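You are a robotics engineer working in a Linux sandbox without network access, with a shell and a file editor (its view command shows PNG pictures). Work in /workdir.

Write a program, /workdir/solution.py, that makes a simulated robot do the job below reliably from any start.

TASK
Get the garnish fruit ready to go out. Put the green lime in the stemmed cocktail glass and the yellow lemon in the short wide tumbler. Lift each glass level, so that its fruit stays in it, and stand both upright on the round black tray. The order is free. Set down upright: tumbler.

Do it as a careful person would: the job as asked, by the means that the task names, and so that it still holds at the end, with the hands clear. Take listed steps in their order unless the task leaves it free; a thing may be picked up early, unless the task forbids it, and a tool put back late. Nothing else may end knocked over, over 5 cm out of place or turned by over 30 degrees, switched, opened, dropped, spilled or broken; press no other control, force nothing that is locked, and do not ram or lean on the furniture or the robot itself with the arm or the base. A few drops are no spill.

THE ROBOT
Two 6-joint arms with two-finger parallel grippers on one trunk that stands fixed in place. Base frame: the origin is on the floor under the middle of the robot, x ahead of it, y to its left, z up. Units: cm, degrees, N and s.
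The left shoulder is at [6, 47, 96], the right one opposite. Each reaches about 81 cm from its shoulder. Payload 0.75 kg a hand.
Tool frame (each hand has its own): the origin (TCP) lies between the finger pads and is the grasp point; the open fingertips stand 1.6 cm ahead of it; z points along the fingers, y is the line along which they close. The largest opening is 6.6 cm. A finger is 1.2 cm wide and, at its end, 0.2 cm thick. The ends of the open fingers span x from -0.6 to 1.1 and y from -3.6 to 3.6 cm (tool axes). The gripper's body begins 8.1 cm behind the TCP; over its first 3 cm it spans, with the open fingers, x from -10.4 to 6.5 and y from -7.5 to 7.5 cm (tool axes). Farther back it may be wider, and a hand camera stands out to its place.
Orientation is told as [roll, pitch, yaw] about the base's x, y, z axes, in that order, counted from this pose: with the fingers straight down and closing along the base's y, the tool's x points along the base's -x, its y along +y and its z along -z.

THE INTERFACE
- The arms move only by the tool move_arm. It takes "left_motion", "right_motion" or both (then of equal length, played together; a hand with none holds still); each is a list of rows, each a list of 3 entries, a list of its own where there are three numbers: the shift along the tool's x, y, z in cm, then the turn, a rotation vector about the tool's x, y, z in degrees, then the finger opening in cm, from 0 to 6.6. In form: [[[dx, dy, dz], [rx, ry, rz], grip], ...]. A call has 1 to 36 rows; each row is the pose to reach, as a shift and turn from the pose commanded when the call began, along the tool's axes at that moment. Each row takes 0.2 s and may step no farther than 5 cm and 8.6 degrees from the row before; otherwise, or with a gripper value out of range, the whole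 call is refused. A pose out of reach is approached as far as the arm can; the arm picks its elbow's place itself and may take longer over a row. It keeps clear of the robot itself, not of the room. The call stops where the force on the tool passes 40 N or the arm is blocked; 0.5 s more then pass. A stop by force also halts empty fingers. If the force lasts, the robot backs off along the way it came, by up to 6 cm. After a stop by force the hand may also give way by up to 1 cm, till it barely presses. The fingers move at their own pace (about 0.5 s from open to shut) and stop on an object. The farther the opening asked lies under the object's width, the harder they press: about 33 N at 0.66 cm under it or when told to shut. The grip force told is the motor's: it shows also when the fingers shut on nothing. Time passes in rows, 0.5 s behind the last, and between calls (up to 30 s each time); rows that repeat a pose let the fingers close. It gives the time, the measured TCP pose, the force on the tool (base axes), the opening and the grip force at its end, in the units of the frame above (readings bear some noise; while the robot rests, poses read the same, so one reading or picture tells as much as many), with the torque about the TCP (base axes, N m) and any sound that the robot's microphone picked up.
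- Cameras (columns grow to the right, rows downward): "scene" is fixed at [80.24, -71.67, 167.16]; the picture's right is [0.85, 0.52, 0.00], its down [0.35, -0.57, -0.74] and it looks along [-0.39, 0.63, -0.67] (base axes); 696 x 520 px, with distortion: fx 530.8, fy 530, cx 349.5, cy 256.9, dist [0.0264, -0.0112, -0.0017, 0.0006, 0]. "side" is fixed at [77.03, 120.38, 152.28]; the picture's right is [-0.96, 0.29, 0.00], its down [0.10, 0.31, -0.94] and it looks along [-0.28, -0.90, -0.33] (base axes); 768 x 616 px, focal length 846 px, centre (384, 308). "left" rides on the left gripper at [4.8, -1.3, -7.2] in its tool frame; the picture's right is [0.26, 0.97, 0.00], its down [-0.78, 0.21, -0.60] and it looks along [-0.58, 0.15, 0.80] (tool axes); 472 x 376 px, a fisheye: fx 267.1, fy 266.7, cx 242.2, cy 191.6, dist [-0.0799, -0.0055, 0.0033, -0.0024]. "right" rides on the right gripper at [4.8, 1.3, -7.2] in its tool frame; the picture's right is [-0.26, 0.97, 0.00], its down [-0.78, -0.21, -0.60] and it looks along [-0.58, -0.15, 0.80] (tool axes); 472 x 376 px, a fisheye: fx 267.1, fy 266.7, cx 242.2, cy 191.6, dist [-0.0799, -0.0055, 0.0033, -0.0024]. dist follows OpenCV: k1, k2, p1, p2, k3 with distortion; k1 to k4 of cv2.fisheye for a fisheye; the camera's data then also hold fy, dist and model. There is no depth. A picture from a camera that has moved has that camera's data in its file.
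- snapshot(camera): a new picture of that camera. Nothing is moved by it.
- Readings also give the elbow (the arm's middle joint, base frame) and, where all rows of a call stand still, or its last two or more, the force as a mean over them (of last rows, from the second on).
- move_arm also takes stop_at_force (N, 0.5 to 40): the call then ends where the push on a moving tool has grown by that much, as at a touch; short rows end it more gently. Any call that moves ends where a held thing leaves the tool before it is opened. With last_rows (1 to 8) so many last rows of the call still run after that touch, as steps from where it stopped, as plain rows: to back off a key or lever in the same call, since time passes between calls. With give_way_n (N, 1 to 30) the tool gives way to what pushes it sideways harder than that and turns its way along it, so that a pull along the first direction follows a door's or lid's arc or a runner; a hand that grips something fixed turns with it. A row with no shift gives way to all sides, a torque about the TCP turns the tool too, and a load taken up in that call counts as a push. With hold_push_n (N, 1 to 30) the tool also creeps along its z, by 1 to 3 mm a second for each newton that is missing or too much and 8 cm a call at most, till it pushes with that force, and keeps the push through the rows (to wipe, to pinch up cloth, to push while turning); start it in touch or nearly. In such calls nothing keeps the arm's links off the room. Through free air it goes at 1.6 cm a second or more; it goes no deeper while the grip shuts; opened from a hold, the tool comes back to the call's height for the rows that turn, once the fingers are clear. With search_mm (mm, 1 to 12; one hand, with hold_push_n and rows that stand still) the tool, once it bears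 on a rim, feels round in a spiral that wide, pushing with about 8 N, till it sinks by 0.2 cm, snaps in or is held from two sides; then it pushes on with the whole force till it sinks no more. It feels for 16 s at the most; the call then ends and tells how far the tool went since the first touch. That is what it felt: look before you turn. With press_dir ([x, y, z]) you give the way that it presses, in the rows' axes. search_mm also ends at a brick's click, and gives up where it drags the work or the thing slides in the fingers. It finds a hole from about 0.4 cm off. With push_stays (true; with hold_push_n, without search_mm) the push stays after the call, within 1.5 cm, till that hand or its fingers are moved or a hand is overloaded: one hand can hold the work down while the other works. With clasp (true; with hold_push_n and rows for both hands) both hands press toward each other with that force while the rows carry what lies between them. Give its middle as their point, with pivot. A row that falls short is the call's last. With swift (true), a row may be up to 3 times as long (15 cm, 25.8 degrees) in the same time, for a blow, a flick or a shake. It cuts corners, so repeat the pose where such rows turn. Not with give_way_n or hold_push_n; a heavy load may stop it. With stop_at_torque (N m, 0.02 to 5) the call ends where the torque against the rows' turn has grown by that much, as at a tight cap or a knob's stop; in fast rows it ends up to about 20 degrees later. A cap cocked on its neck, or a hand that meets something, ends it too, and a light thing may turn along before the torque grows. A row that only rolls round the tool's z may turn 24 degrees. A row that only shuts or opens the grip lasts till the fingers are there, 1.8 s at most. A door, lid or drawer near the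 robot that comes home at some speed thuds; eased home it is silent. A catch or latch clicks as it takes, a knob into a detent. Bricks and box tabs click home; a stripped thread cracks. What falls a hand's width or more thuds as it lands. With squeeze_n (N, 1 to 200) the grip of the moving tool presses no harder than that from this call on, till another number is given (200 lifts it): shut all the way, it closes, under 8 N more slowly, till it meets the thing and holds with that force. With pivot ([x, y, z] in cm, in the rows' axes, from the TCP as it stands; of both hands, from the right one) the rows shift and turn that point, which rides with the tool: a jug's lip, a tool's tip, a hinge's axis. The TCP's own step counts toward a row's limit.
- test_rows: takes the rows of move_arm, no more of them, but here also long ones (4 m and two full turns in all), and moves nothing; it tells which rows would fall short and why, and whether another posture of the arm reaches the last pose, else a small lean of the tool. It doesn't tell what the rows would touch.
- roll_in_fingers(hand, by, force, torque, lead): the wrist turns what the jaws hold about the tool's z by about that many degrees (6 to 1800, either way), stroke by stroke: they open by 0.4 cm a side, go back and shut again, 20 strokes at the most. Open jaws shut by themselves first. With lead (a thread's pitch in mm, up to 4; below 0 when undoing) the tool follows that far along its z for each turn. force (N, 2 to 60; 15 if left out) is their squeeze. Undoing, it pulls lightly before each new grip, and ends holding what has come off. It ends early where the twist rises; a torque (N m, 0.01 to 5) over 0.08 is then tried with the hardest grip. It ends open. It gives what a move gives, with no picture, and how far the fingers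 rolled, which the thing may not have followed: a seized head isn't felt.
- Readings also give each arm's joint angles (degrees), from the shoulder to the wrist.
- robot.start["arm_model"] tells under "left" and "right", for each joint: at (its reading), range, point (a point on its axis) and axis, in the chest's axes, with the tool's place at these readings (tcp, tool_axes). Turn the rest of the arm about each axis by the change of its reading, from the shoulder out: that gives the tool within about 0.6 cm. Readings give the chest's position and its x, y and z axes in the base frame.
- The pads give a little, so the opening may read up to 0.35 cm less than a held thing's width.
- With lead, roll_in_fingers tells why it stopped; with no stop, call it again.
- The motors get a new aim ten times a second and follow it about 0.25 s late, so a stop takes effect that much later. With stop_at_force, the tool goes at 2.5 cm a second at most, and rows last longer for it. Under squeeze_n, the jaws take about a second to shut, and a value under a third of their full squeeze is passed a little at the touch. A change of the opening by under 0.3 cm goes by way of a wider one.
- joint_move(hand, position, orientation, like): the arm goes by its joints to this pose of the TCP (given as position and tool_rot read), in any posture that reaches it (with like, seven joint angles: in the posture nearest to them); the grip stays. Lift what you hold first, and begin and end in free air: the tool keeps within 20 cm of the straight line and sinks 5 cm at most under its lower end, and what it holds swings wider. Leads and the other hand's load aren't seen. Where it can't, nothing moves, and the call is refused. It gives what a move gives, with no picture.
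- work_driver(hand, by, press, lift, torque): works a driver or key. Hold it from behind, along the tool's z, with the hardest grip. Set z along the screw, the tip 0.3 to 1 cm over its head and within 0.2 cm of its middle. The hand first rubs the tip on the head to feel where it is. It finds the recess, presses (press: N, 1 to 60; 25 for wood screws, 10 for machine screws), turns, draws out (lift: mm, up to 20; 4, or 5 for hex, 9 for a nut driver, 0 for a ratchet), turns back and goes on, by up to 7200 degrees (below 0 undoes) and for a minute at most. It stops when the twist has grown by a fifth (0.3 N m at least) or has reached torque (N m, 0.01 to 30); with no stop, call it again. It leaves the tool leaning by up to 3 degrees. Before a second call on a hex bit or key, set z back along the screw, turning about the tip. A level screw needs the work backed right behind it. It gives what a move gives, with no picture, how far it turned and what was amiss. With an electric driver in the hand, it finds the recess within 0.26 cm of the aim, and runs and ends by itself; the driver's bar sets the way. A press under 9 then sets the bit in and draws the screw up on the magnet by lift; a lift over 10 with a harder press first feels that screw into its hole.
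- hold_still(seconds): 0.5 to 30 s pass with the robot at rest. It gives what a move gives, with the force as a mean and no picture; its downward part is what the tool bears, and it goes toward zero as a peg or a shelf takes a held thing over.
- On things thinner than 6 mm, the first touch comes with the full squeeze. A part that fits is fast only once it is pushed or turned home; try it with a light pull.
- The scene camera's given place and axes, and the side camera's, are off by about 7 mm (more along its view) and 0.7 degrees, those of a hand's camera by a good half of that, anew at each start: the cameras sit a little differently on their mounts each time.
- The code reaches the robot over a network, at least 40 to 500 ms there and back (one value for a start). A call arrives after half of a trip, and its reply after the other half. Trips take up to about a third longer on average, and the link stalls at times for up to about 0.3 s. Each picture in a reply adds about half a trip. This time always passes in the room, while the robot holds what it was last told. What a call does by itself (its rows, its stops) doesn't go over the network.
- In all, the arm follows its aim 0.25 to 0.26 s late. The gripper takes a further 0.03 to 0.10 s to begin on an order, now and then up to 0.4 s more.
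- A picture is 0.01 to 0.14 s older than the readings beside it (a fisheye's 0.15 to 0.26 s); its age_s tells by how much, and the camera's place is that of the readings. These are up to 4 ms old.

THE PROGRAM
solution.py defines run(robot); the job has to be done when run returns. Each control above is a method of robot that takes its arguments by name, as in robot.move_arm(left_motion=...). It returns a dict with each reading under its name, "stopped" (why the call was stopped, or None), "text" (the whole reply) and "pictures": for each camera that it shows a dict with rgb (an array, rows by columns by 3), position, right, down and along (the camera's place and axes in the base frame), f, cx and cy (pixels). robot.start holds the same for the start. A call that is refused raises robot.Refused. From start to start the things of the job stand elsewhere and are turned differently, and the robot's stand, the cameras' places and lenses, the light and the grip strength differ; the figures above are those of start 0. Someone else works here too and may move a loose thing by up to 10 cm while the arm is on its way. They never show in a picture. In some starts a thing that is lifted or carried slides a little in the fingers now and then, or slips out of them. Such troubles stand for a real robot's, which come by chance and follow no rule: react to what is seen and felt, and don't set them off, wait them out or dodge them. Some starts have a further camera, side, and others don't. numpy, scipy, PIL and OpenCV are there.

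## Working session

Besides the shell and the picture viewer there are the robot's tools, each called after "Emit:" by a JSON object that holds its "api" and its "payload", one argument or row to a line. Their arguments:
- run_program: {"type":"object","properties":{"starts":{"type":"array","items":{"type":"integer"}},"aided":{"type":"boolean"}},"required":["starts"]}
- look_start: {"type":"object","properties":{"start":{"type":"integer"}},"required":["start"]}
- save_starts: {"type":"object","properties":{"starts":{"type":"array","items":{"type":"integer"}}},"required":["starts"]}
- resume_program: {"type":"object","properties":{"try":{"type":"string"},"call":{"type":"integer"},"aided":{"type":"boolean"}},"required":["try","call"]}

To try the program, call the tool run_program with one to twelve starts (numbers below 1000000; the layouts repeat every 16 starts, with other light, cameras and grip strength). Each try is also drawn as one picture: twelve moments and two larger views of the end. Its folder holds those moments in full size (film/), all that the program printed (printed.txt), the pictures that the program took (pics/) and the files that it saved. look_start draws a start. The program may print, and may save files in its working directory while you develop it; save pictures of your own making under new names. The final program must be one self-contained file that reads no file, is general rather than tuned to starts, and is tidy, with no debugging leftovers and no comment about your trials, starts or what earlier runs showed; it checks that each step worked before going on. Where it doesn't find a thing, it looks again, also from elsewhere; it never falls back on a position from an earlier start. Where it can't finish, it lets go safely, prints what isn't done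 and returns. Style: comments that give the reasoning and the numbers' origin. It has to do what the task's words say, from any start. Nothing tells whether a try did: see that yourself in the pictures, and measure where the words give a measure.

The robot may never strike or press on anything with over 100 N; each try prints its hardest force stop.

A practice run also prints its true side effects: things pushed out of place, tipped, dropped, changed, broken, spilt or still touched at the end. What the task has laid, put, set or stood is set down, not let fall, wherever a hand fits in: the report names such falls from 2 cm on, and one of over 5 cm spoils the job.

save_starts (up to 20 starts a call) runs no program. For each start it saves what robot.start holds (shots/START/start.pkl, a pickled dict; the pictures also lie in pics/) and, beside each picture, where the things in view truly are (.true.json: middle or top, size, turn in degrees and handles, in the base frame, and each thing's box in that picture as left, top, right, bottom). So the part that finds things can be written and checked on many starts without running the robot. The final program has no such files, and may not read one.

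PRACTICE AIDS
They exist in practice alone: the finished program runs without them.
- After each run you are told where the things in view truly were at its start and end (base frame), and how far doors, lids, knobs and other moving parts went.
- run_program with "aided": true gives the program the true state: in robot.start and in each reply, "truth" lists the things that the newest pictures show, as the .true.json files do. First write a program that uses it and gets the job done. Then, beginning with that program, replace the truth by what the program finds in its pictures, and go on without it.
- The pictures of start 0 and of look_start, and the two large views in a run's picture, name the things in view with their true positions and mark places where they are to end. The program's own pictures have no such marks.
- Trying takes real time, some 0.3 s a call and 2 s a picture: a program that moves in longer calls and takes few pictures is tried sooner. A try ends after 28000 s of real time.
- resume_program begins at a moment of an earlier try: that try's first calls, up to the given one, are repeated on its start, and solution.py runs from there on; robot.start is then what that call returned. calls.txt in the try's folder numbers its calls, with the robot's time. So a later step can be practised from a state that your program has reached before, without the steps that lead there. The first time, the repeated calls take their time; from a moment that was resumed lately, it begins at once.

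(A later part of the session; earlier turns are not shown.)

```bash
cd /workdir && ls . src runs && cat src/p1_head.py src/p2_vision.py
```

```text
.:
err.pkl
pics
runs
shots
solution.py
src
start0
t1.py
t2.py
t3.py
t4.py
t5.py
t6.py
tools.py
v

runs:
002_start3
003_start4
004_start7
005_start11
005_start13
005_start4

src:
base0.py
e1.py
e2.py
e3.py
e4.py
kin.py
p1_head.py
p2_vision.py
vis0.py
"""Put the lime in the cocktail glass and the lemon in the tumbler, and stand both on the tray.

The hands first calibrate their cameras on their own fingers and on the tray.  After that the
work is a loop: look where things are, do the next step that is missing, look again.  A step
that meets something unexpected (a thing moved, slid or slipped out) backs off safely, and the
loop takes the work up again from what it then sees.

Both glasses are wider than the gripper opens, so the cocktail glass is carried by its stem and
the tumbler by its wall.  The lemon is longer than the tumbler is wide, so it goes in end first.

Lengths are in cm and angles in degrees, in the base frame unless said otherwise.
"""
from collections import namedtuple
from itertools import product

import cv2
import numpy as np
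from scipy.ndimage import gaussian_filter1d, maximum_filter
from scipy.optimize import least_squares
from scipy.spatial.transform import Rotation

# ---------------------------------------------------------------------------- geometry

UP = np.array([0.0, 0.0, 1.0])
FINGERS_DOWN = np.diag([-1.0, 1.0, -1.0])  # the tool's axes at roll = pitch = yaw = 0

# Measures of the bar and the tray.
COUNTER = 90.0
TRAY_RADIUS, TRAY_BOTTOM_RADIUS, TRAY_HEIGHT, TRAY_FLOOR = 17.5, 16.3, 2.4, 0.5


def turn(rotation_vector):
    return Rotation.from_rotvec(np.array(rotation_vector, float), degrees=True).as_matrix()


def turn_of(matrix):
    return Rotation.from_matrix(matrix).as_rotvec(degrees=True)


def wrap(angle):
    return (angle + 180.0) % 360.0 - 180.0


def heading(vector):
    return np.degrees(np.arctan2(vector[1], vector[0]))


def direction(yaw, rise=0.0):
    yaw, rise = np.radians(yaw), np.radians(rise)
    return np.array([np.cos(yaw) * np.cos(rise), np.sin(yaw) * np.cos(rise), np.sin(rise)])


def apart(a, b):
    """Distance as seen from above."""
    return np.linalg.norm((np.asarray(a) - b)[..., :2], axis=-1)


def at_height(point, z):
    return np.array([point[0], point[1], z])


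def tool_axes(yaw, tilt, roll=0.0):
    """Fingers tilted from straight down towards the heading yaw, then rolled about themselves."""
    return turn(yaw * UP) @ turn([0, -tilt, 0]) @ FINGERS_DOWN @ turn(roll * UP)


def grid(middle, radius, step):
    """A level square of points round middle, as an array of rows by columns by 3."""
    ticks = np.arange(-radius, radius + step / 2, step)
    return middle + np.stack(np.meshgrid(ticks, ticks, [0.0], indexing="ij"), -1)[:, :, 0]


def circle(radius, z, count):
    angles = np.arange(count) * 2 * np.pi / count
    return np.c_[radius * np.cos(angles), radius * np.sin(angles), np.full(count, z)]


class Setback(Exception):
    """A step did not go as expected; the work goes on from a fresh look."""


# ---------------------------------------------------------------------------- pictures


def sample(image, u, v):
    return cv2.remap(image, u.astype(np.float32), v.astype(np.float32), cv2.INTER_LINEAR)


def blurred(image, sigma):
    return cv2.GaussianBlur(image, (0, 0), sigma)


class Picture:
    """A picture with its camera's model."""

    def __init__(self, data):
        self.rgb = np.asarray(data["rgb"], np.float32)
        self.eye = np.array(data["position"], float)
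        self.axes = np.array([data["right"], data["down"], data["along"]], float).T
        self.pivot = self.eye  # the point about which the camera's aim is uncertain
        self.fx, self.fy = float(data["f"]), float(data.get("fy", data["f"]))
        self.cx, self.cy = float(data["cx"]) - 0.5, float(data["cy"]) - 0.5  # to pixel middles
        self.fisheye = data.get("model") == "fisheye"
        self.dist = [float(k) for k in data.get("dist", [0] * 5)]
        self.free = np.zeros(self.rgb.shape[:2], np.float32)  # 1 where the room can be seen
        self.free[3:-3, 3:-3] = 1
        if self.fisheye:  # the lens's image circle ends just short of one focal length out
            v, u = np.indices(self.free.shape)
            self.free[np.hypot(u - self.cx, v - self.cy) > 0.95 * self.fx] = 0
        self._colours = None
        self._edges = {}

    def pixels(self, points):
        """Columns and rows of points that are given in the camera's own axes."""
        x, y, z = np.moveaxis(points, -1, 0)
        k = self.dist
        if self.fisheye:
            r = np.sqrt(x * x + y * y) + 1e-6
            angle = np.minimum(np.arctan2(r, z), 1.4)
            a2 = angle * angle
            scale = angle * (1 + a2 * (k[0] + a2 * (k[1] + a2 * (k[2] + a2 * k[3])))) / r
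            u, v = x * scale, y * scale
        else:
            x, y = x / np.maximum(z, 1), y / np.maximum(z, 1)
            r2 = np.minimum(x * x + y * y, 2)
            scale = 1 + r2 * (k[0] + r2 * (k[1] + r2 * k[4]))
            u = x * scale + 2 * k[2] * x * y + k[3] * (r2 + 2 * x * x)
            v = y * scale + 2 * k[3] * x * y + k[2] * (r2 + 2 * y * y)
        return u * self.fx + self.cx, v * self.fy + self.cy

    def project(self, points):
        return np.stack(self.pixels((points - self.eye) @ self.axes), -1)

    def rays(self, pixels):
        """Unit rays through the pixels, in the camera's own axes."""
        lens = np.array([[self.fx, 0, self.cx], [0, self.fy, self.cy], [0, 0, 1]])
        undistort = cv2.fisheye.undistortPoints if self.fisheye else cv2.undistortPoints
        flat = undistort(np.array(pixels, float).reshape(-1, 1, 2), lens, np.array(self.dist))
        rays = np.c_[flat.reshape(-1, 2), np.ones(len(flat))]
        return rays / np.linalg.norm(rays, axis=1, keepdims=True)

    def turned(self, rotation_vectors):
        """The camera's place and axes after a turn (or each of many) about the pivot."""
        turns = turn(rotation_vectors)
        return self.pivot + turns @ (self.eye - self.pivot), turns @ self.axes

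    def hide(self, corners):
        """Leave out what the convex body with these corners covers."""
        points = (corners[:, None] + corners).reshape(-1, 3) / 2  # midpoints too: edges bend
        hull = cv2.convexHull(self.project(points).round().astype(np.int32))
        cv2.fillConvexPoly(self.free, hull, 0)
        cv2.polylines(self.free, [hull], True, 0, thickness=8)

    def colours(self):
        """The colours relative to the white counter, which takes out the light's cast."""
        if self._colours is None:
            smooth = blurred(self.rgb, 0.8)
            seen = smooth[self.free > 0]
            whiteness = seen.min(axis=1)
            low, high = np.percentile(whiteness, [75, 92])
            self._colours = smooth / np.median(seen[(whiteness >= low) & (whiteness <= high)], 0)
        return self._colours

    def coloured(self):
        """Where the picture is strongly yellow or green: peel reflects next to no blue."""
        _, green, blue = np.moveaxis(self.colours(), -1, 0)
        return (green - blue > 0.38 * green + 0.025) & (self.free > 0)

    def edges(self, blur):
        """Per pixel: the doubled edge direction (cos, sin) and whether the pixel counts.

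        The gradient is divided by its neighbourhood's strength, so that the faint edges of
        clear glass weigh as much as strong ones as long as they stand out of the grain.
        """
        if not self._edges:
            usable = self.free * (blurred(self.coloured().astype(np.float32), 2.0) < 0.05)
            grey = blurred(np.log(self.rgb.mean(axis=2) + 12), 1.1 if self.fisheye else 0.9)
            gx, gy = cv2.Scharr(grey, -1, 1, 0) / 32, cv2.Scharr(grey, -1, 0, 1) / 32
            energy = gx * gx + gy * gy
            counter = (grey > np.percentile(grey[usable > 0], 90) - 0.5) & (usable > 0)
            grain = max(float(np.percentile(energy[counter], 40)), 1e-6)
            scale = usable / (blurred(energy, 2.5) + 6 * grain)
            self._edges[0] = np.dstack([(gy * gy - gx * gx) * scale, -2 * gx * gy * scale, usable])
        if blur not in self._edges:
            self._edges[blur] = blurred(self._edges[0], blur)
        return self._edges[blur]


# ---------------------------------------------------------------------------- the tray


def tray_contrast(picture, eyes, axes):
    """How well a dark disc on a bright ground fits, for eyes given from the tray's middle."""
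    image = np.dstack([np.minimum(picture.colours().mean(axis=2), 0.7), picture.free])
    inside, outside = (
        sample(image, *picture.pixels((circle(radius, TRAY_HEIGHT, 48) - eyes[:, None]) @ axes))
        for radius in (TRAY_RADIUS - 1.5, TRAY_RADIUS + 2.5))
    seen = inside[..., 1] * outside[..., 1]
    return ((outside[..., 0] - inside[..., 0]) * seen).sum(1) / (0.3 + 0.7 * seen).sum(1)


def tray_edge(picture, eye, axes, reach):
    """Rays to the tray's edge: the steepest dark-to-bright step within reach px of its rim."""
    rim, beyond = (np.stack(picture.pixels((circle(radius, TRAY_HEIGHT, 120) - eye) @ axes), -1)
                   for radius in (TRAY_RADIUS, TRAY_RADIUS + 1))
    outward = (beyond - rim) / np.linalg.norm(beyond - rim, axis=1, keepdims=True)
    lines = rim[:, None] + outward[:, None] * np.arange(-reach, reach, 0.25)[:, None]
    u, v = np.moveaxis(lines, -1, 0)
    brightness = sample(picture.colours().mean(axis=2), u, v)
    slope = gaussian_filter1d(brightness, 2, axis=1, order=1) * (brightness < 0.7)
    good = (sample(picture.free, u, v).min(axis=1) > 0.5) & (slope.max(axis=1) > 0.01)
    if good.sum() < 20:
        raise Setback("the tray's edge is not to be seen")
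    return picture.rays(lines[good, slope.argmax(axis=1)[good]])


def tray_misfit(picture, rays, eye, axes):
    """By about how many px the rays pass the tray's outline, which is its rim or its bottom."""
    rays = rays @ axes.T
    gaps = []
    for radius, z in ((TRAY_RADIUS, TRAY_HEIGHT - 0.1), (TRAY_BOTTOM_RADIUS, 0.0)):
        depth = (z - eye[2]) / np.minimum(rays[:, 2], -0.05)
        gaps.append((apart(eye + depth[:, None] * rays, 0) - radius) * picture.fx / depth)
    return np.minimum(*gaps)


def find_tray(picture, near, radius):
    """The middle of the tray's underside, from a camera whose aim is known."""
    places = grid(near, radius, 1.0).reshape(-1, 3)
    contrast = tray_contrast(picture, picture.eye - places, picture.axes)
    if contrast.max() < 0.2:  # a whole tray gives about twice that
        raise Setback("the tray is not to be seen")
    middle = places[contrast.argmax()]
    for reach in (12, 6):
        rays = tray_edge(picture, picture.eye - middle, picture.axes, reach)
        middle[:2] = least_squares(
            lambda xy: tray_misfit(picture, rays, picture.eye - [*xy, COUNTER], picture.axes),
            middle[:2], loss="cauchy").x
    return middle


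def trace_tray(picture, middle):
    """Rays to the edge of a tray whose place is known, from a camera whose aim is not."""
    turns = np.array(list(product(np.arange(-12, 12.1, 1.5), repeat=3)))
    eyes, axes = picture.turned(turns)
    contrast = tray_contrast(picture, eyes - middle, axes) - 2e-4 * (turns ** 2).sum(axis=1)
    if contrast.max() < 0.2:
        raise Setback("the tray is not where it was")
    error = np.r_[turns[contrast.argmax()], 0, 0, 0]

    def camera(error):
        eye, axes = picture.turned(error[:3])
        return eye + error[3:] - middle, axes

    for reach in (16, 8):
        rays = tray_edge(picture, *camera(error), reach)
        error = least_squares(
            lambda e: np.r_[tray_misfit(picture, rays, *camera(e)), e / [4, 4, 4, 2, 2, 0.5]],
            error, loss="soft_l1").x
    return rays[np.abs(tray_misfit(picture, rays, *camera(error))) < 2.5]


# ---------------------------------------------------------------------------- the glasses


class Glass:
    """A clear glass, found by matching its outline to the edge directions in a picture.

    rings: (radius, height, weight) of the circles that show.
    walls: ((radius, height), (radius, height), weight) of the stretches whose sides show.
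    solid: (radius, bottom, top) of cylinders that enclose it.
    seat: the height of its fruit's middle when the fruit lies in it.
    """

    def __init__(self, name, rings, walls, solid, seat):
        self.name, self.solid, self.seat = name, solid, seat
        self.radius, _, self.height = solid[-1]
        points, spans, weights = [], [], []
        for radius, z, weight in rings:
            ring = circle(radius, z, int(radius * 12))
            points += list(ring)
            spans += list(np.cross(UP, ring) * 2 * np.pi / len(ring))
            weights += [weight] * len(ring)
        self._rings = [np.array(a, np.float32) for a in (points, spans, weights)]
        pieces = []
        for low, high, weight in walls:
            count = int(np.ceil(np.linalg.norm(np.subtract(high, low)) / 0.6))
            span = np.subtract(high, low) / count
            pieces += [(*(low + (k + 0.5) * span), *span, weight, side)
                       for k in range(count) for side in (-1, 1)]
        self._walls = np.array(pieces, np.float32).T

    def _strokes(self, picture, eyes, axes):
        """The outline as short strokes (u, v, du, dv, weight), for eyes given from the foot."""
        eyes, axes = eyes.astype(np.float32), axes.astype(np.float32)
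        r, z, dr, dz, weight, side = self._walls
        # A wall shows where the line of sight grazes it.
        graze = (r - dr / dz * (z - eyes[:, 2:])) / (np.hypot(eyes[:, :1], eyes[:, 1:2]) + 1e-6)
        angle = np.arctan2(eyes[:, 1:2], eyes[:, :1]) + side * np.arccos(np.clip(graze, -1, 1))
        cos, sin, one = np.cos(angle), np.sin(angle), np.ones_like(angle)
        walls = (np.stack([r * cos, r * sin, z * one], -1),
                 np.stack([dr * cos, dr * sin, dz * one], -1), weight * (np.abs(graze) < 1))
        points, spans, weights = (
            np.concatenate([np.broadcast_to(ring, (len(eyes),) + ring.shape), wall], axis=1)
            for ring, wall in zip(self._rings, walls))
        points = (points - eyes[:, None]) @ axes
        u, v = picture.pixels(points)
        u2, v2 = picture.pixels(points + 0.1 * spans @ axes)
        return u, v, 10 * (u2 - u), 10 * (v2 - v), weights

    @staticmethod
    def _agreement(edges, du, dv):
        """Positive where an edge runs along the stroke, negative where one crosses it."""
        square = du * du + dv * dv + 1e-9
        cos, sin = (du * du - dv * dv) / square, 2 * du * dv / square
        return (edges[..., 0] * cos + edges[..., 1] * sin
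                - 0.6 * np.abs(edges[..., 1] * cos - edges[..., 0] * sin))

    def _match(self, picture, eyes, axes, blur):
        """The share of the outline that lies on fitting edges; hidden parts count in part."""
        u, v, du, dv, weights = self._strokes(picture, eyes, axes)
        edges = sample(picture.edges(blur), u, v)
        weights = weights * np.minimum(np.hypot(du, dv), 12)
        found = (weights * np.tanh(1.5 * self._agreement(edges, du, dv))).sum(axis=1)
        return found / ((weights * (0.4 + 0.6 * edges[..., 2])).sum(axis=1) + 1e-6)

    def matches(self, picture, places):
        """The match for the glass standing at each of a grid of places."""
        flat = places.reshape(-1, 3)
        blur = 2.0 if picture.fisheye else 1.0
        parts = np.array_split(flat, 1 + len(flat) // 500)
        return np.concatenate([self._match(picture, picture.eye - part, picture.axes, blur)
                               for part in parts]).reshape(places.shape[:2])

    def _refine(self, picture, foot):
        """Draw the outline onto the nearest edges; gives the match and the foot's place."""
        # Free on the counter; the height and the camera's aim are as good as the calibration.
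        spread = np.array([3, 3, 0.4, 0.7, 0.7, 0.7])
        state, nudge = np.zeros(6), 0.02
        for reach in (4, 3, 3, 2, 2, 1.5, 1.5):
            states = (state + np.r_[np.zeros((1, 6)), nudge * np.eye(6)]) * spread
            eyes, axes = picture.turned(states[:, 3:])
            us, vs, *rest = self._strokes(picture, eyes - foot - states[:, :3], axes)
            u, v, du, dv, weights = (a[0, :, None] for a in (us, vs, *rest))
            length = np.hypot(du, dv) + 1e-6
            nu, nv = -dv / length, du / length
            across = np.linspace(-2.5, 2.5, 21) * reach
            edges = sum(sample(picture.edges(0.8), u + t * du + nu * across,
                               v + t * dv + nv * across) for t in (-0.33, 0, 0.33)) / 3
            pull = np.maximum(self._agreement(edges, du, dv), 0) ** 2
            pull = pull * np.exp(-0.5 * (across / reach) ** 2)
            total = pull.sum(axis=1) + 1e-9
            trust = (weights * length)[:, 0] * total / (total + 1) / (10 * reach ** 2)
            slopes = ((us[1:] - us[0]) * nu.T + (vs[1:] - vs[0]) * nv.T) / nudge
            state += np.linalg.solve(np.eye(6) + (slopes * trust) @ slopes.T,
                                     slopes @ (trust * (pull @ across) / total) - state)
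        eye, axes = picture.turned(state[3:] * spread[3:])
        foot = foot + state[:3] * spread[:3]
        match = self._match(picture, (eye - foot)[None], axes, 1.2)[0]
        return match - 0.005 * state[2:] @ state[2:], foot

    def locate(self, picture, near, radius):
        """The best match within radius of near, and the foot's place there."""
        places = grid(near, radius, 0.3)
        matches = self.matches(picture, places)
        peaks = matches == maximum_filter(matches, 3)
        best = places[peaks][np.argsort(-matches[peaks])[:8]]
        return max((self._refine(picture, foot) for foot in best), key=lambda fit: fit[0])


# The profiles are measured on side views of the two glasses.
TUMBLER = Glass(
    "tumbler",
    rings=[(3.87, 9.2, 1.0), (3.5, 0.05, 0.6), (3.3, 1.3, 0.8)],  # rim, bottom, inner floor
    walls=[((3.5, 0), (3.95, 9.2), 1.0), ((3.32, 1.3), (3.72, 9.2), 0.5)],  # outside, inside
    solid=[(4.0, 0.0, 9.2)], seat=5.4)
COCKTAIL_GLASS = Glass(
    "cocktail glass",
    rings=[(5.05, 13.9, 1.5), (3.55, 0.1, 0.7)],  # rim, foot
    walls=[((0.4, 1.6), (0.4, 7.4), 0.5), ((1.2, 8), (2.6, 9), 1.0), ((2.6, 9), (3.6, 10), 1.0),
           ((3.6, 10), (4.4, 11), 1.0), ((4.4, 11), (4.85, 12), 1.0),
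           ((4.85, 12), (5.1, 13.2), 1.0)],  # stem, bowl
    solid=[(3.6, 0.0, 0.8), (0.6, 0.0, 8.5), (3.6, 8.5, 10.0), (5.15, 10.0, 14.0)], seat=11.8)


# ---------------------------------------------------------------------------- the fruit

Sighting = namedtuple("Sighting", "middle axis misfit")


class Fruit:
    """A citrus fruit, found by its colour and fitted as an ellipsoid.

    hues: the range of red over green in its peel, relative to the counter's white.
    """

    def __init__(self, name, half_length, radius, hues):
        self.name, self.half_length, self.radius, self.hues = name, half_length, radius, hues

    def outlines(self, picture):
        """For each patch of the fruit's colour, the rays along its unhidden border."""
        colours = picture.colours()
        hue = colours[..., 0] / (colours[..., 1] + 1e-3)
        low, high = self.hues
        mask = (picture.coloured() & (hue > low - 0.1) & (hue < high + 0.15)).astype(np.uint8)
        # Closing joins what a glass's rim or a highlight cuts apart.
        mask = cv2.morphologyEx(mask, cv2.MORPH_OPEN, np.ones((3, 3), np.uint8))
        mask = cv2.morphologyEx(mask, cv2.MORPH_CLOSE, np.ones((5, 5), np.uint8))
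        unhidden = cv2.erode(picture.free, np.ones((5, 5), np.uint8))
        outlines = []
        for contour in cv2.findContours(mask, cv2.RETR_EXTERNAL, cv2.CHAIN_APPROX_NONE)[0]:
            border = contour[:, 0]
            border = border[unhidden[border[:, 1], border[:, 0]] > 0]
            if cv2.contourArea(contour) < 100 or len(border) < 0.4 * len(contour):
                continue
            patch = cv2.drawContours(np.zeros_like(mask), [contour], 0, 1, -1) > 0
            if low < np.median(hue[patch]) < high:
                outlines.append(picture.rays(border[::1 + len(border) // 100]) @ picture.axes.T)
        return outlines

    def fit(self, picture, rays, middle, spread, axis, swing):
        """Fit the ellipsoid to an outline.

        middle is expected within spread (x, y, z) and the long axis within swing (sideways,
        upwards) of axis.  The misfit is the outline's mean distance, as a share of the radius.
        """
        sideways = direction(heading(axis) + 90)
        upwards = np.cross(axis, sideways)

        def swung(state):
            return turn(state[3] * upwards - state[4] * sideways) @ axis

        def gaps(state):
            along = swung(state)
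            squash = np.eye(3) - (1 - self.radius / self.half_length) * np.outer(along, along)
            lines = rays @ squash
            passing = np.cross(squash @ (picture.eye - middle - state[:3]), lines)
            return np.linalg.norm(passing, axis=1) / np.linalg.norm(lines, axis=1) - self.radius

        def errors(state):
            # The peel is within 0.1 cm of an ellipsoid; its tip and hidden parts are outliers.
            gap = gaps(state) / 0.1
            robust = np.sign(gap) * np.sqrt(np.log1p(gap * gap) * 25 / len(gap))
            return np.r_[robust, state / [*spread, *swing]]

        starts = (-60, 0, 60) if swing[0] > 90 else (0,)
        best = min((least_squares(errors, [0.01, 0, 0, yaw, 0], x_scale=[1, 1, 1, 20, 20],
                                  method="lm") for yaw in starts), key=lambda fit: fit.cost).x
        return Sighting(middle + best[:3], swung(best), np.abs(gaps(best)).mean() / self.radius)

    def lying(self, picture):
        """Sightings of the fruit lying on the counter or the tray, the best first."""
        sightings = []
        for rays in self.outlines(picture):
            sight = rays.mean(axis=0)
            if sight[2] < -0.2:
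                middle = picture.eye + sight * (COUNTER + self.radius - picture.eye[2]) / sight[2]
                seen = self.fit(picture, rays, middle, (10, 10, 0.4), direction(0), (1000, 3))
                if seen.misfit < 0.1 and abs(seen.middle[2] - middle[2]) < 1.5:
                    sightings.append(seen)
        return sorted(sightings, key=lambda seen: seen.misfit)

    def around(self, picture, middle, axis, swing):
        """The sighting of the fruit about where it is expected, at any height; else None."""
        sight = (middle - picture.eye) / np.linalg.norm(middle - picture.eye)
        width = 1.5 * self.half_length / np.linalg.norm(middle - picture.eye)
        outlines = [rays for rays in self.outlines(picture)
                    if np.linalg.norm(rays.mean(axis=0) - sight) < width]
        if not outlines:
            return None
        rays = max(outlines, key=lambda rays: rays.var(axis=0).sum())
        seen = self.fit(picture, rays, middle, (3, 3, 3), axis, (swing, swing))
        return seen if seen.misfit < 0.15 else None


# The half lengths leave out the pointed tips.
LEMON = Fruit("lemon", half_length=3.85, radius=2.87, hues=(0.97, 1.5))
LIME = Fruit("lime", half_length=2.75, radius=2.35, hues=(0.4, 0.9))
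```

```bash
cd /workdir && cat tools.py src/base0.py src/kin.py && cat t6.py
```

```text
import pickle,json,glob,numpy as np,cv2
def truth(i):
    T={}
    out=[]
    for f in glob.glob(f'/workdir/shots/{i}/pics/*.true.json'):
        for t in json.load(open(f))['things']:
            k=(t['name'],tuple(t.get('centre',t.get('top',[]))))
            if k not in T: T[k]=1; out.append(t)
    return out
def start(i): return pickle.load(open(f'/workdir/shots/{i}/start.pkl','rb'))
def sheet(ims,cols,name,scale=1):
    ims=[cv2.resize(i,None,fx=scale,fy=scale,interpolation=cv2.INTER_AREA if scale<1 else cv2.INTER_CUBIC) for i in ims]
    h=max(i.shape[0] for i in ims);w=max(i.shape[1] for i in ims)
    rows=(len(ims)+cols-1)//cols
    S=np.zeros((rows*h,cols*w,3),np.uint8)
    for k,i in enumerate(ims):
        if i.ndim==2: i=np.dstack([i]*3)
        S[k//cols*h:k//cols*h+i.shape[0],k%cols*w:k%cols*w+i.shape[1]]=i
    cv2.imwrite(name,S[:,:,::-1])
from scipy.spatial.transform import Rotation as Rot
class Cam:
    def __init__(s,p):
        s.rgb=p['rgb']; s.o=np.array(p['position'],float); s.R=np.array([p['right'],p['down'],p['along']],float).T
        s.f=np.array([p['f'],p.get('fy',p['f'])]); s.c=np.array([p['cx'],p['cy']]); s.fish=p.get('model')=='fisheye'; s.d=np.array(p.get('dist',np.zeros(5)),float)
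    def proj(s,P):
        Q=(np.asarray(P,float)-s.o)@s.R; x,y,z=Q[...,0],Q[...,1],Q[...,2]; d=s.d
        if s.fish:
            r=np.hypot(x,y)+1e-9; t=np.arctan2(r,z); t2=t*t; k=t*(1+t2*(d[0]+t2*(d[1]+t2*(d[2]+t2*d[3]))))/r
            u,v=x*k,y*k
        else:
            x,y=x/z,y/z; r2=x*x+y*y; k=1+r2*(d[0]+r2*(d[1]+r2*d[4]))
            u=x*k+2*d[2]*x*y+d[3]*(r2+2*x*x); v=y*k+d[2]*(r2+2*y*y)+2*d[3]*x*y
        return np.stack([u,v],-1)*s.f+s.c
    def ray(s,uv):
        uv=np.asarray(uv,float); K=np.array([[s.f[0],0,s.c[0]],[0,s.f[1],s.c[1]],[0,0,1]])
        n=(cv2.fisheye.undistortPoints if s.fish else cv2.undistortPoints)(uv.reshape(-1,1,2),K,s.d).reshape(-1,2)
        d=np.c_[n,np.ones(len(n))]@s.R.T
        return (d/np.linalg.norm(d,axis=1,keepdims=True)).reshape(uv.shape[:-1]+(3,))
def ring(c,r,z,n=48):
    a=np.arange(n)*2*np.pi/n
    return np.c_[c[0]+r*np.cos(a),c[1]+r*np.sin(a),np.full(n,z)]
def dots(im,uv,k=1,col=(255,0,0),r=1):
    for u in np.reshape(uv,(-1,2)):
        if np.all(np.abs(u)<5000): cv2.circle(im,(int(round((u[0]+.5)*k-.5)),int(round((u[1]+.5)*k-.5))),r,col,-1)
def big(im,k): return cv2.resize(np.ascontiguousarray(im),None,fx=k,fy=k,interpolation=cv2.INTER_CUBIC)
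def overlay(cam,T,k=2):
    im=big(cam.rgb,k)
    for t in T:
        c=t['centre']; n=t['name']
        if n=='tumbler': P=np.r_[ring(c,3.95,99.2),ring(c,3.5,90)]
        elif n=='cocktail glass': P=np.r_[ring(c,5.05,104),ring(c,3.5,90)]
        elif n=='round tray': P=ring(c,17.5,92.4,100)
        else: P=np.array([c])
        dots(im,cam.proj(P),k,r=1 if len(P)>1 else 3)
    return im
def runlog(tag):
    d=sorted(glob.glob(f'/workdir/runs/{tag}*'))[-1]
    return pickle.load(open(d+'/log.pkl','rb'))
def pic(L,i): return list(L[i][1]['pictures'].values())[0]
def grid(im,k,step=50):
    for x in range(0,im.shape[1]//k,step): cv2.line(im,(x*k,0),(x*k,im.shape[0]),(0,120,255),1); cv2.putText(im,str(x),(x*k+2,12),0,.4,(0,255,255))
    for y in range(0,im.shape[0]//k,step): cv2.line(im,(0,y*k),(im.shape[1],y*k),(0,120,255),1); cv2.putText(im,str(y),(2,y*k+12),0,.4,(0,255,255))
    return im
def gam(im,g=0.55): return (255*(im/255.)**g).astype(np.uint8)
import pickle, time
import cv2
import numpy as np
from scipy.spatial.transform import Rotation as Rot

DOWN = np.diag([-1.0, 1.0, -1.0])
UP = np.array([0.0, 0.0, 1.0])
def rot_of(rpy): return Rot.from_euler('xyz', rpy, degrees=True).as_matrix() @ DOWN
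def rpy_of(R): return Rot.from_matrix(R @ DOWN.T).as_euler('xyz', degrees=True)
def turn(axis, deg): return Rot.from_rotvec(np.radians(deg) * np.asarray(axis, float)).as_matrix()
def tool_axes(az, tilt, roll=0.0):
    return turn(UP, az) @ turn([0, 1, 0], -tilt) @ DOWN @ turn(UP, roll)
LOG=[]
np.set_printoptions(suppress=True,precision=2,linewidth=200)
TXT=[]
def log(*a): TXT.append(' '.join(str(x) for x in a))
def keep(tag, r):
    LOG.append((tag, {k: v for k, v in r.items()}))
def dump():
    pickle.dump(LOG, open('log.pkl', 'wb')); open('log.txt','w').write('\n'.join(TXT))
class Arm:
    def __init__(s, robot, side):
        s.robot, s.side = robot, side
        s.take(robot.start)
        s.cp, s.cR = s.p.copy(), s.R.copy()
        s.grip = 6.6; s.watch=()
        s.sh = np.array([6, 47 if side == 'left' else -47, 96.])
    def take(s, r):
        s.r = r
        s.p = np.array(r[s.side + '_position']); s.R = rot_of(r[s.side + '_tool_rot'])
        s.q = np.array(r[s.side + '_joint angles']); s.w = r[s.side + '_width']; s.F = np.array(r[s.side + '_wrist_force'])
    def az(s, p): return np.degrees(np.arctan2(p[1] - s.sh[1], p[0] - s.sh[0]))
    def go(s, p=None, R=None, grip=None, step=3.0, astep=7.0, hold=0, tag='', **kw):
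        p = s.cp if p is None else np.array(p, float); R = s.cR if R is None else R
        if grip is not None: s.grip = grip
        rv = Rot.from_matrix(s.cR.T @ R).as_rotvec(degrees=True); d = s.cR.T @ (p - s.cp)
        n = int(max(1, np.ceil(np.linalg.norm(d) / step), np.ceil(np.linalg.norm(rv) / astep)))
        n = min(n, 36 - hold)
        rows = [[list(d * min(k, n) / n), list(rv * min(k, n) / n), s.grip] for k in range(1, n + 1 + hold)]
        t = time.time()
        r = s.robot.move_arm(**{s.side + '_motion': rows}, **kw)
        s.take(r); keep(s.side + ':' + tag, r)
        log(len(LOG)-1, s.side[0], tag, s.p.round(1), 'e', (s.p - p).round(1), 'F', s.F.round(), 'w', s.w, r[s.side+'_finger_force'], r['stopped'] or '', *[(t['centre'], t['tilt']) for t in r['truth'] if t['name'] in s.watch])
        if r['stopped']: s.cp, s.cR = s.p.copy(), s.R.copy()
        else: s.cp, s.cR = p.copy(), R.copy()
        return r
def thing(r, name):
    for t in r.get('truth', []):
        if t['name'] == name: return t
UPPER, FORE, HAND = 30.59, 30.0, 20.0
def ik(sh, p, R):
    w = p - HAND * R[:, 2] - sh
    yaw = np.degrees(np.arctan2(w[1], w[0])); r = np.hypot(w[0], w[1]); d = np.linalg.norm(w)
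    if d > UPPER + FORE - 0.3 or d < 12: return None
    el = np.degrees(np.arctan2(w[2], r))
    up = el + np.degrees(np.arccos((UPPER**2 + d * d - FORE**2) / (2 * UPPER * d)))
    fo = el - np.degrees(np.arccos((FORE**2 + d * d - UPPER**2) / (2 * FORE * d)))
    q2 = 90 - 11.3 - up; q4 = 90 - fo - q2
    F = turn(UP, yaw) @ turn([0, 1, 0], -fo)
    M = F.T @ np.c_[R[:, 2], R[:, 1], -R[:, 0]]
    a, b, c = Rot.from_matrix(M).as_euler('XYX', degrees=True)
    return np.array([yaw, q2, q4, a, b, c, d])
from tools import *
import sys,time,os
exec(open('src/p1_head.py').read()+open('src/p2_vision.py').read())
np.set_printoptions(suppress=True,precision=2)
for i in sorted(int(x) for x in os.listdir('shots')):
    s=start(i); TT={t['name']:t for t in truth(i)}; T={n:np.array(t['centre']) for n,t in TT.items()}; v=Picture(s['pictures']['scene']); out=[]
    t0=time.time()
    tr=find_tray(v,np.array([50,0,90.]),30); d=tr-T['round tray']; d[2]=0; v.eye=v.eye-d
    out.append('%4.1f %4.1f c%.2f'%(*d[:2],tray_contrast(v,(v.eye-tr+d)[None],v.axes)[0]))
    for g in (COCKTAIL_GLASS,TUMBLER):
        P=grid(np.array([50,0,90.]),62,.5); P=P[(P[:,0,0]>20)&(P[:,0,0]<82)]; S=g.matches(v,P); far=apart(P,T[g.name])>3.5
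        c=P.reshape(-1,3)[S.argmax()]
        out.append('%4.1f %4.1f %.2f/%.2f'%(*(c-T[g.name])[:2],S[~far].max(),S[far].max()))
    for f in (LIME,LEMON):
        S=f.lying(v); u=v.project(T[f.name]).astype(int); col=np.median(v.colours()[u[1]-6:u[1]+7,u[0]-6:u[0]+7].reshape(-1,3),0)
        out.append(('%4.1f %4.1f %4.1f %3.0f '%(*(S[0].middle-T[f.name]),wrap(2*(heading(S[0].axis)-TT[f.name]['yaw']))/2) if S else 'none ')+' '.join('%.3f'%x.misfit for x in S)+' h%.2f b%.2f'%(col[0]/col[1],col[2]/col[1]))
    print('%3d'%i,' | '.join(out),'%.1fs'%(time.time()-t0))
```

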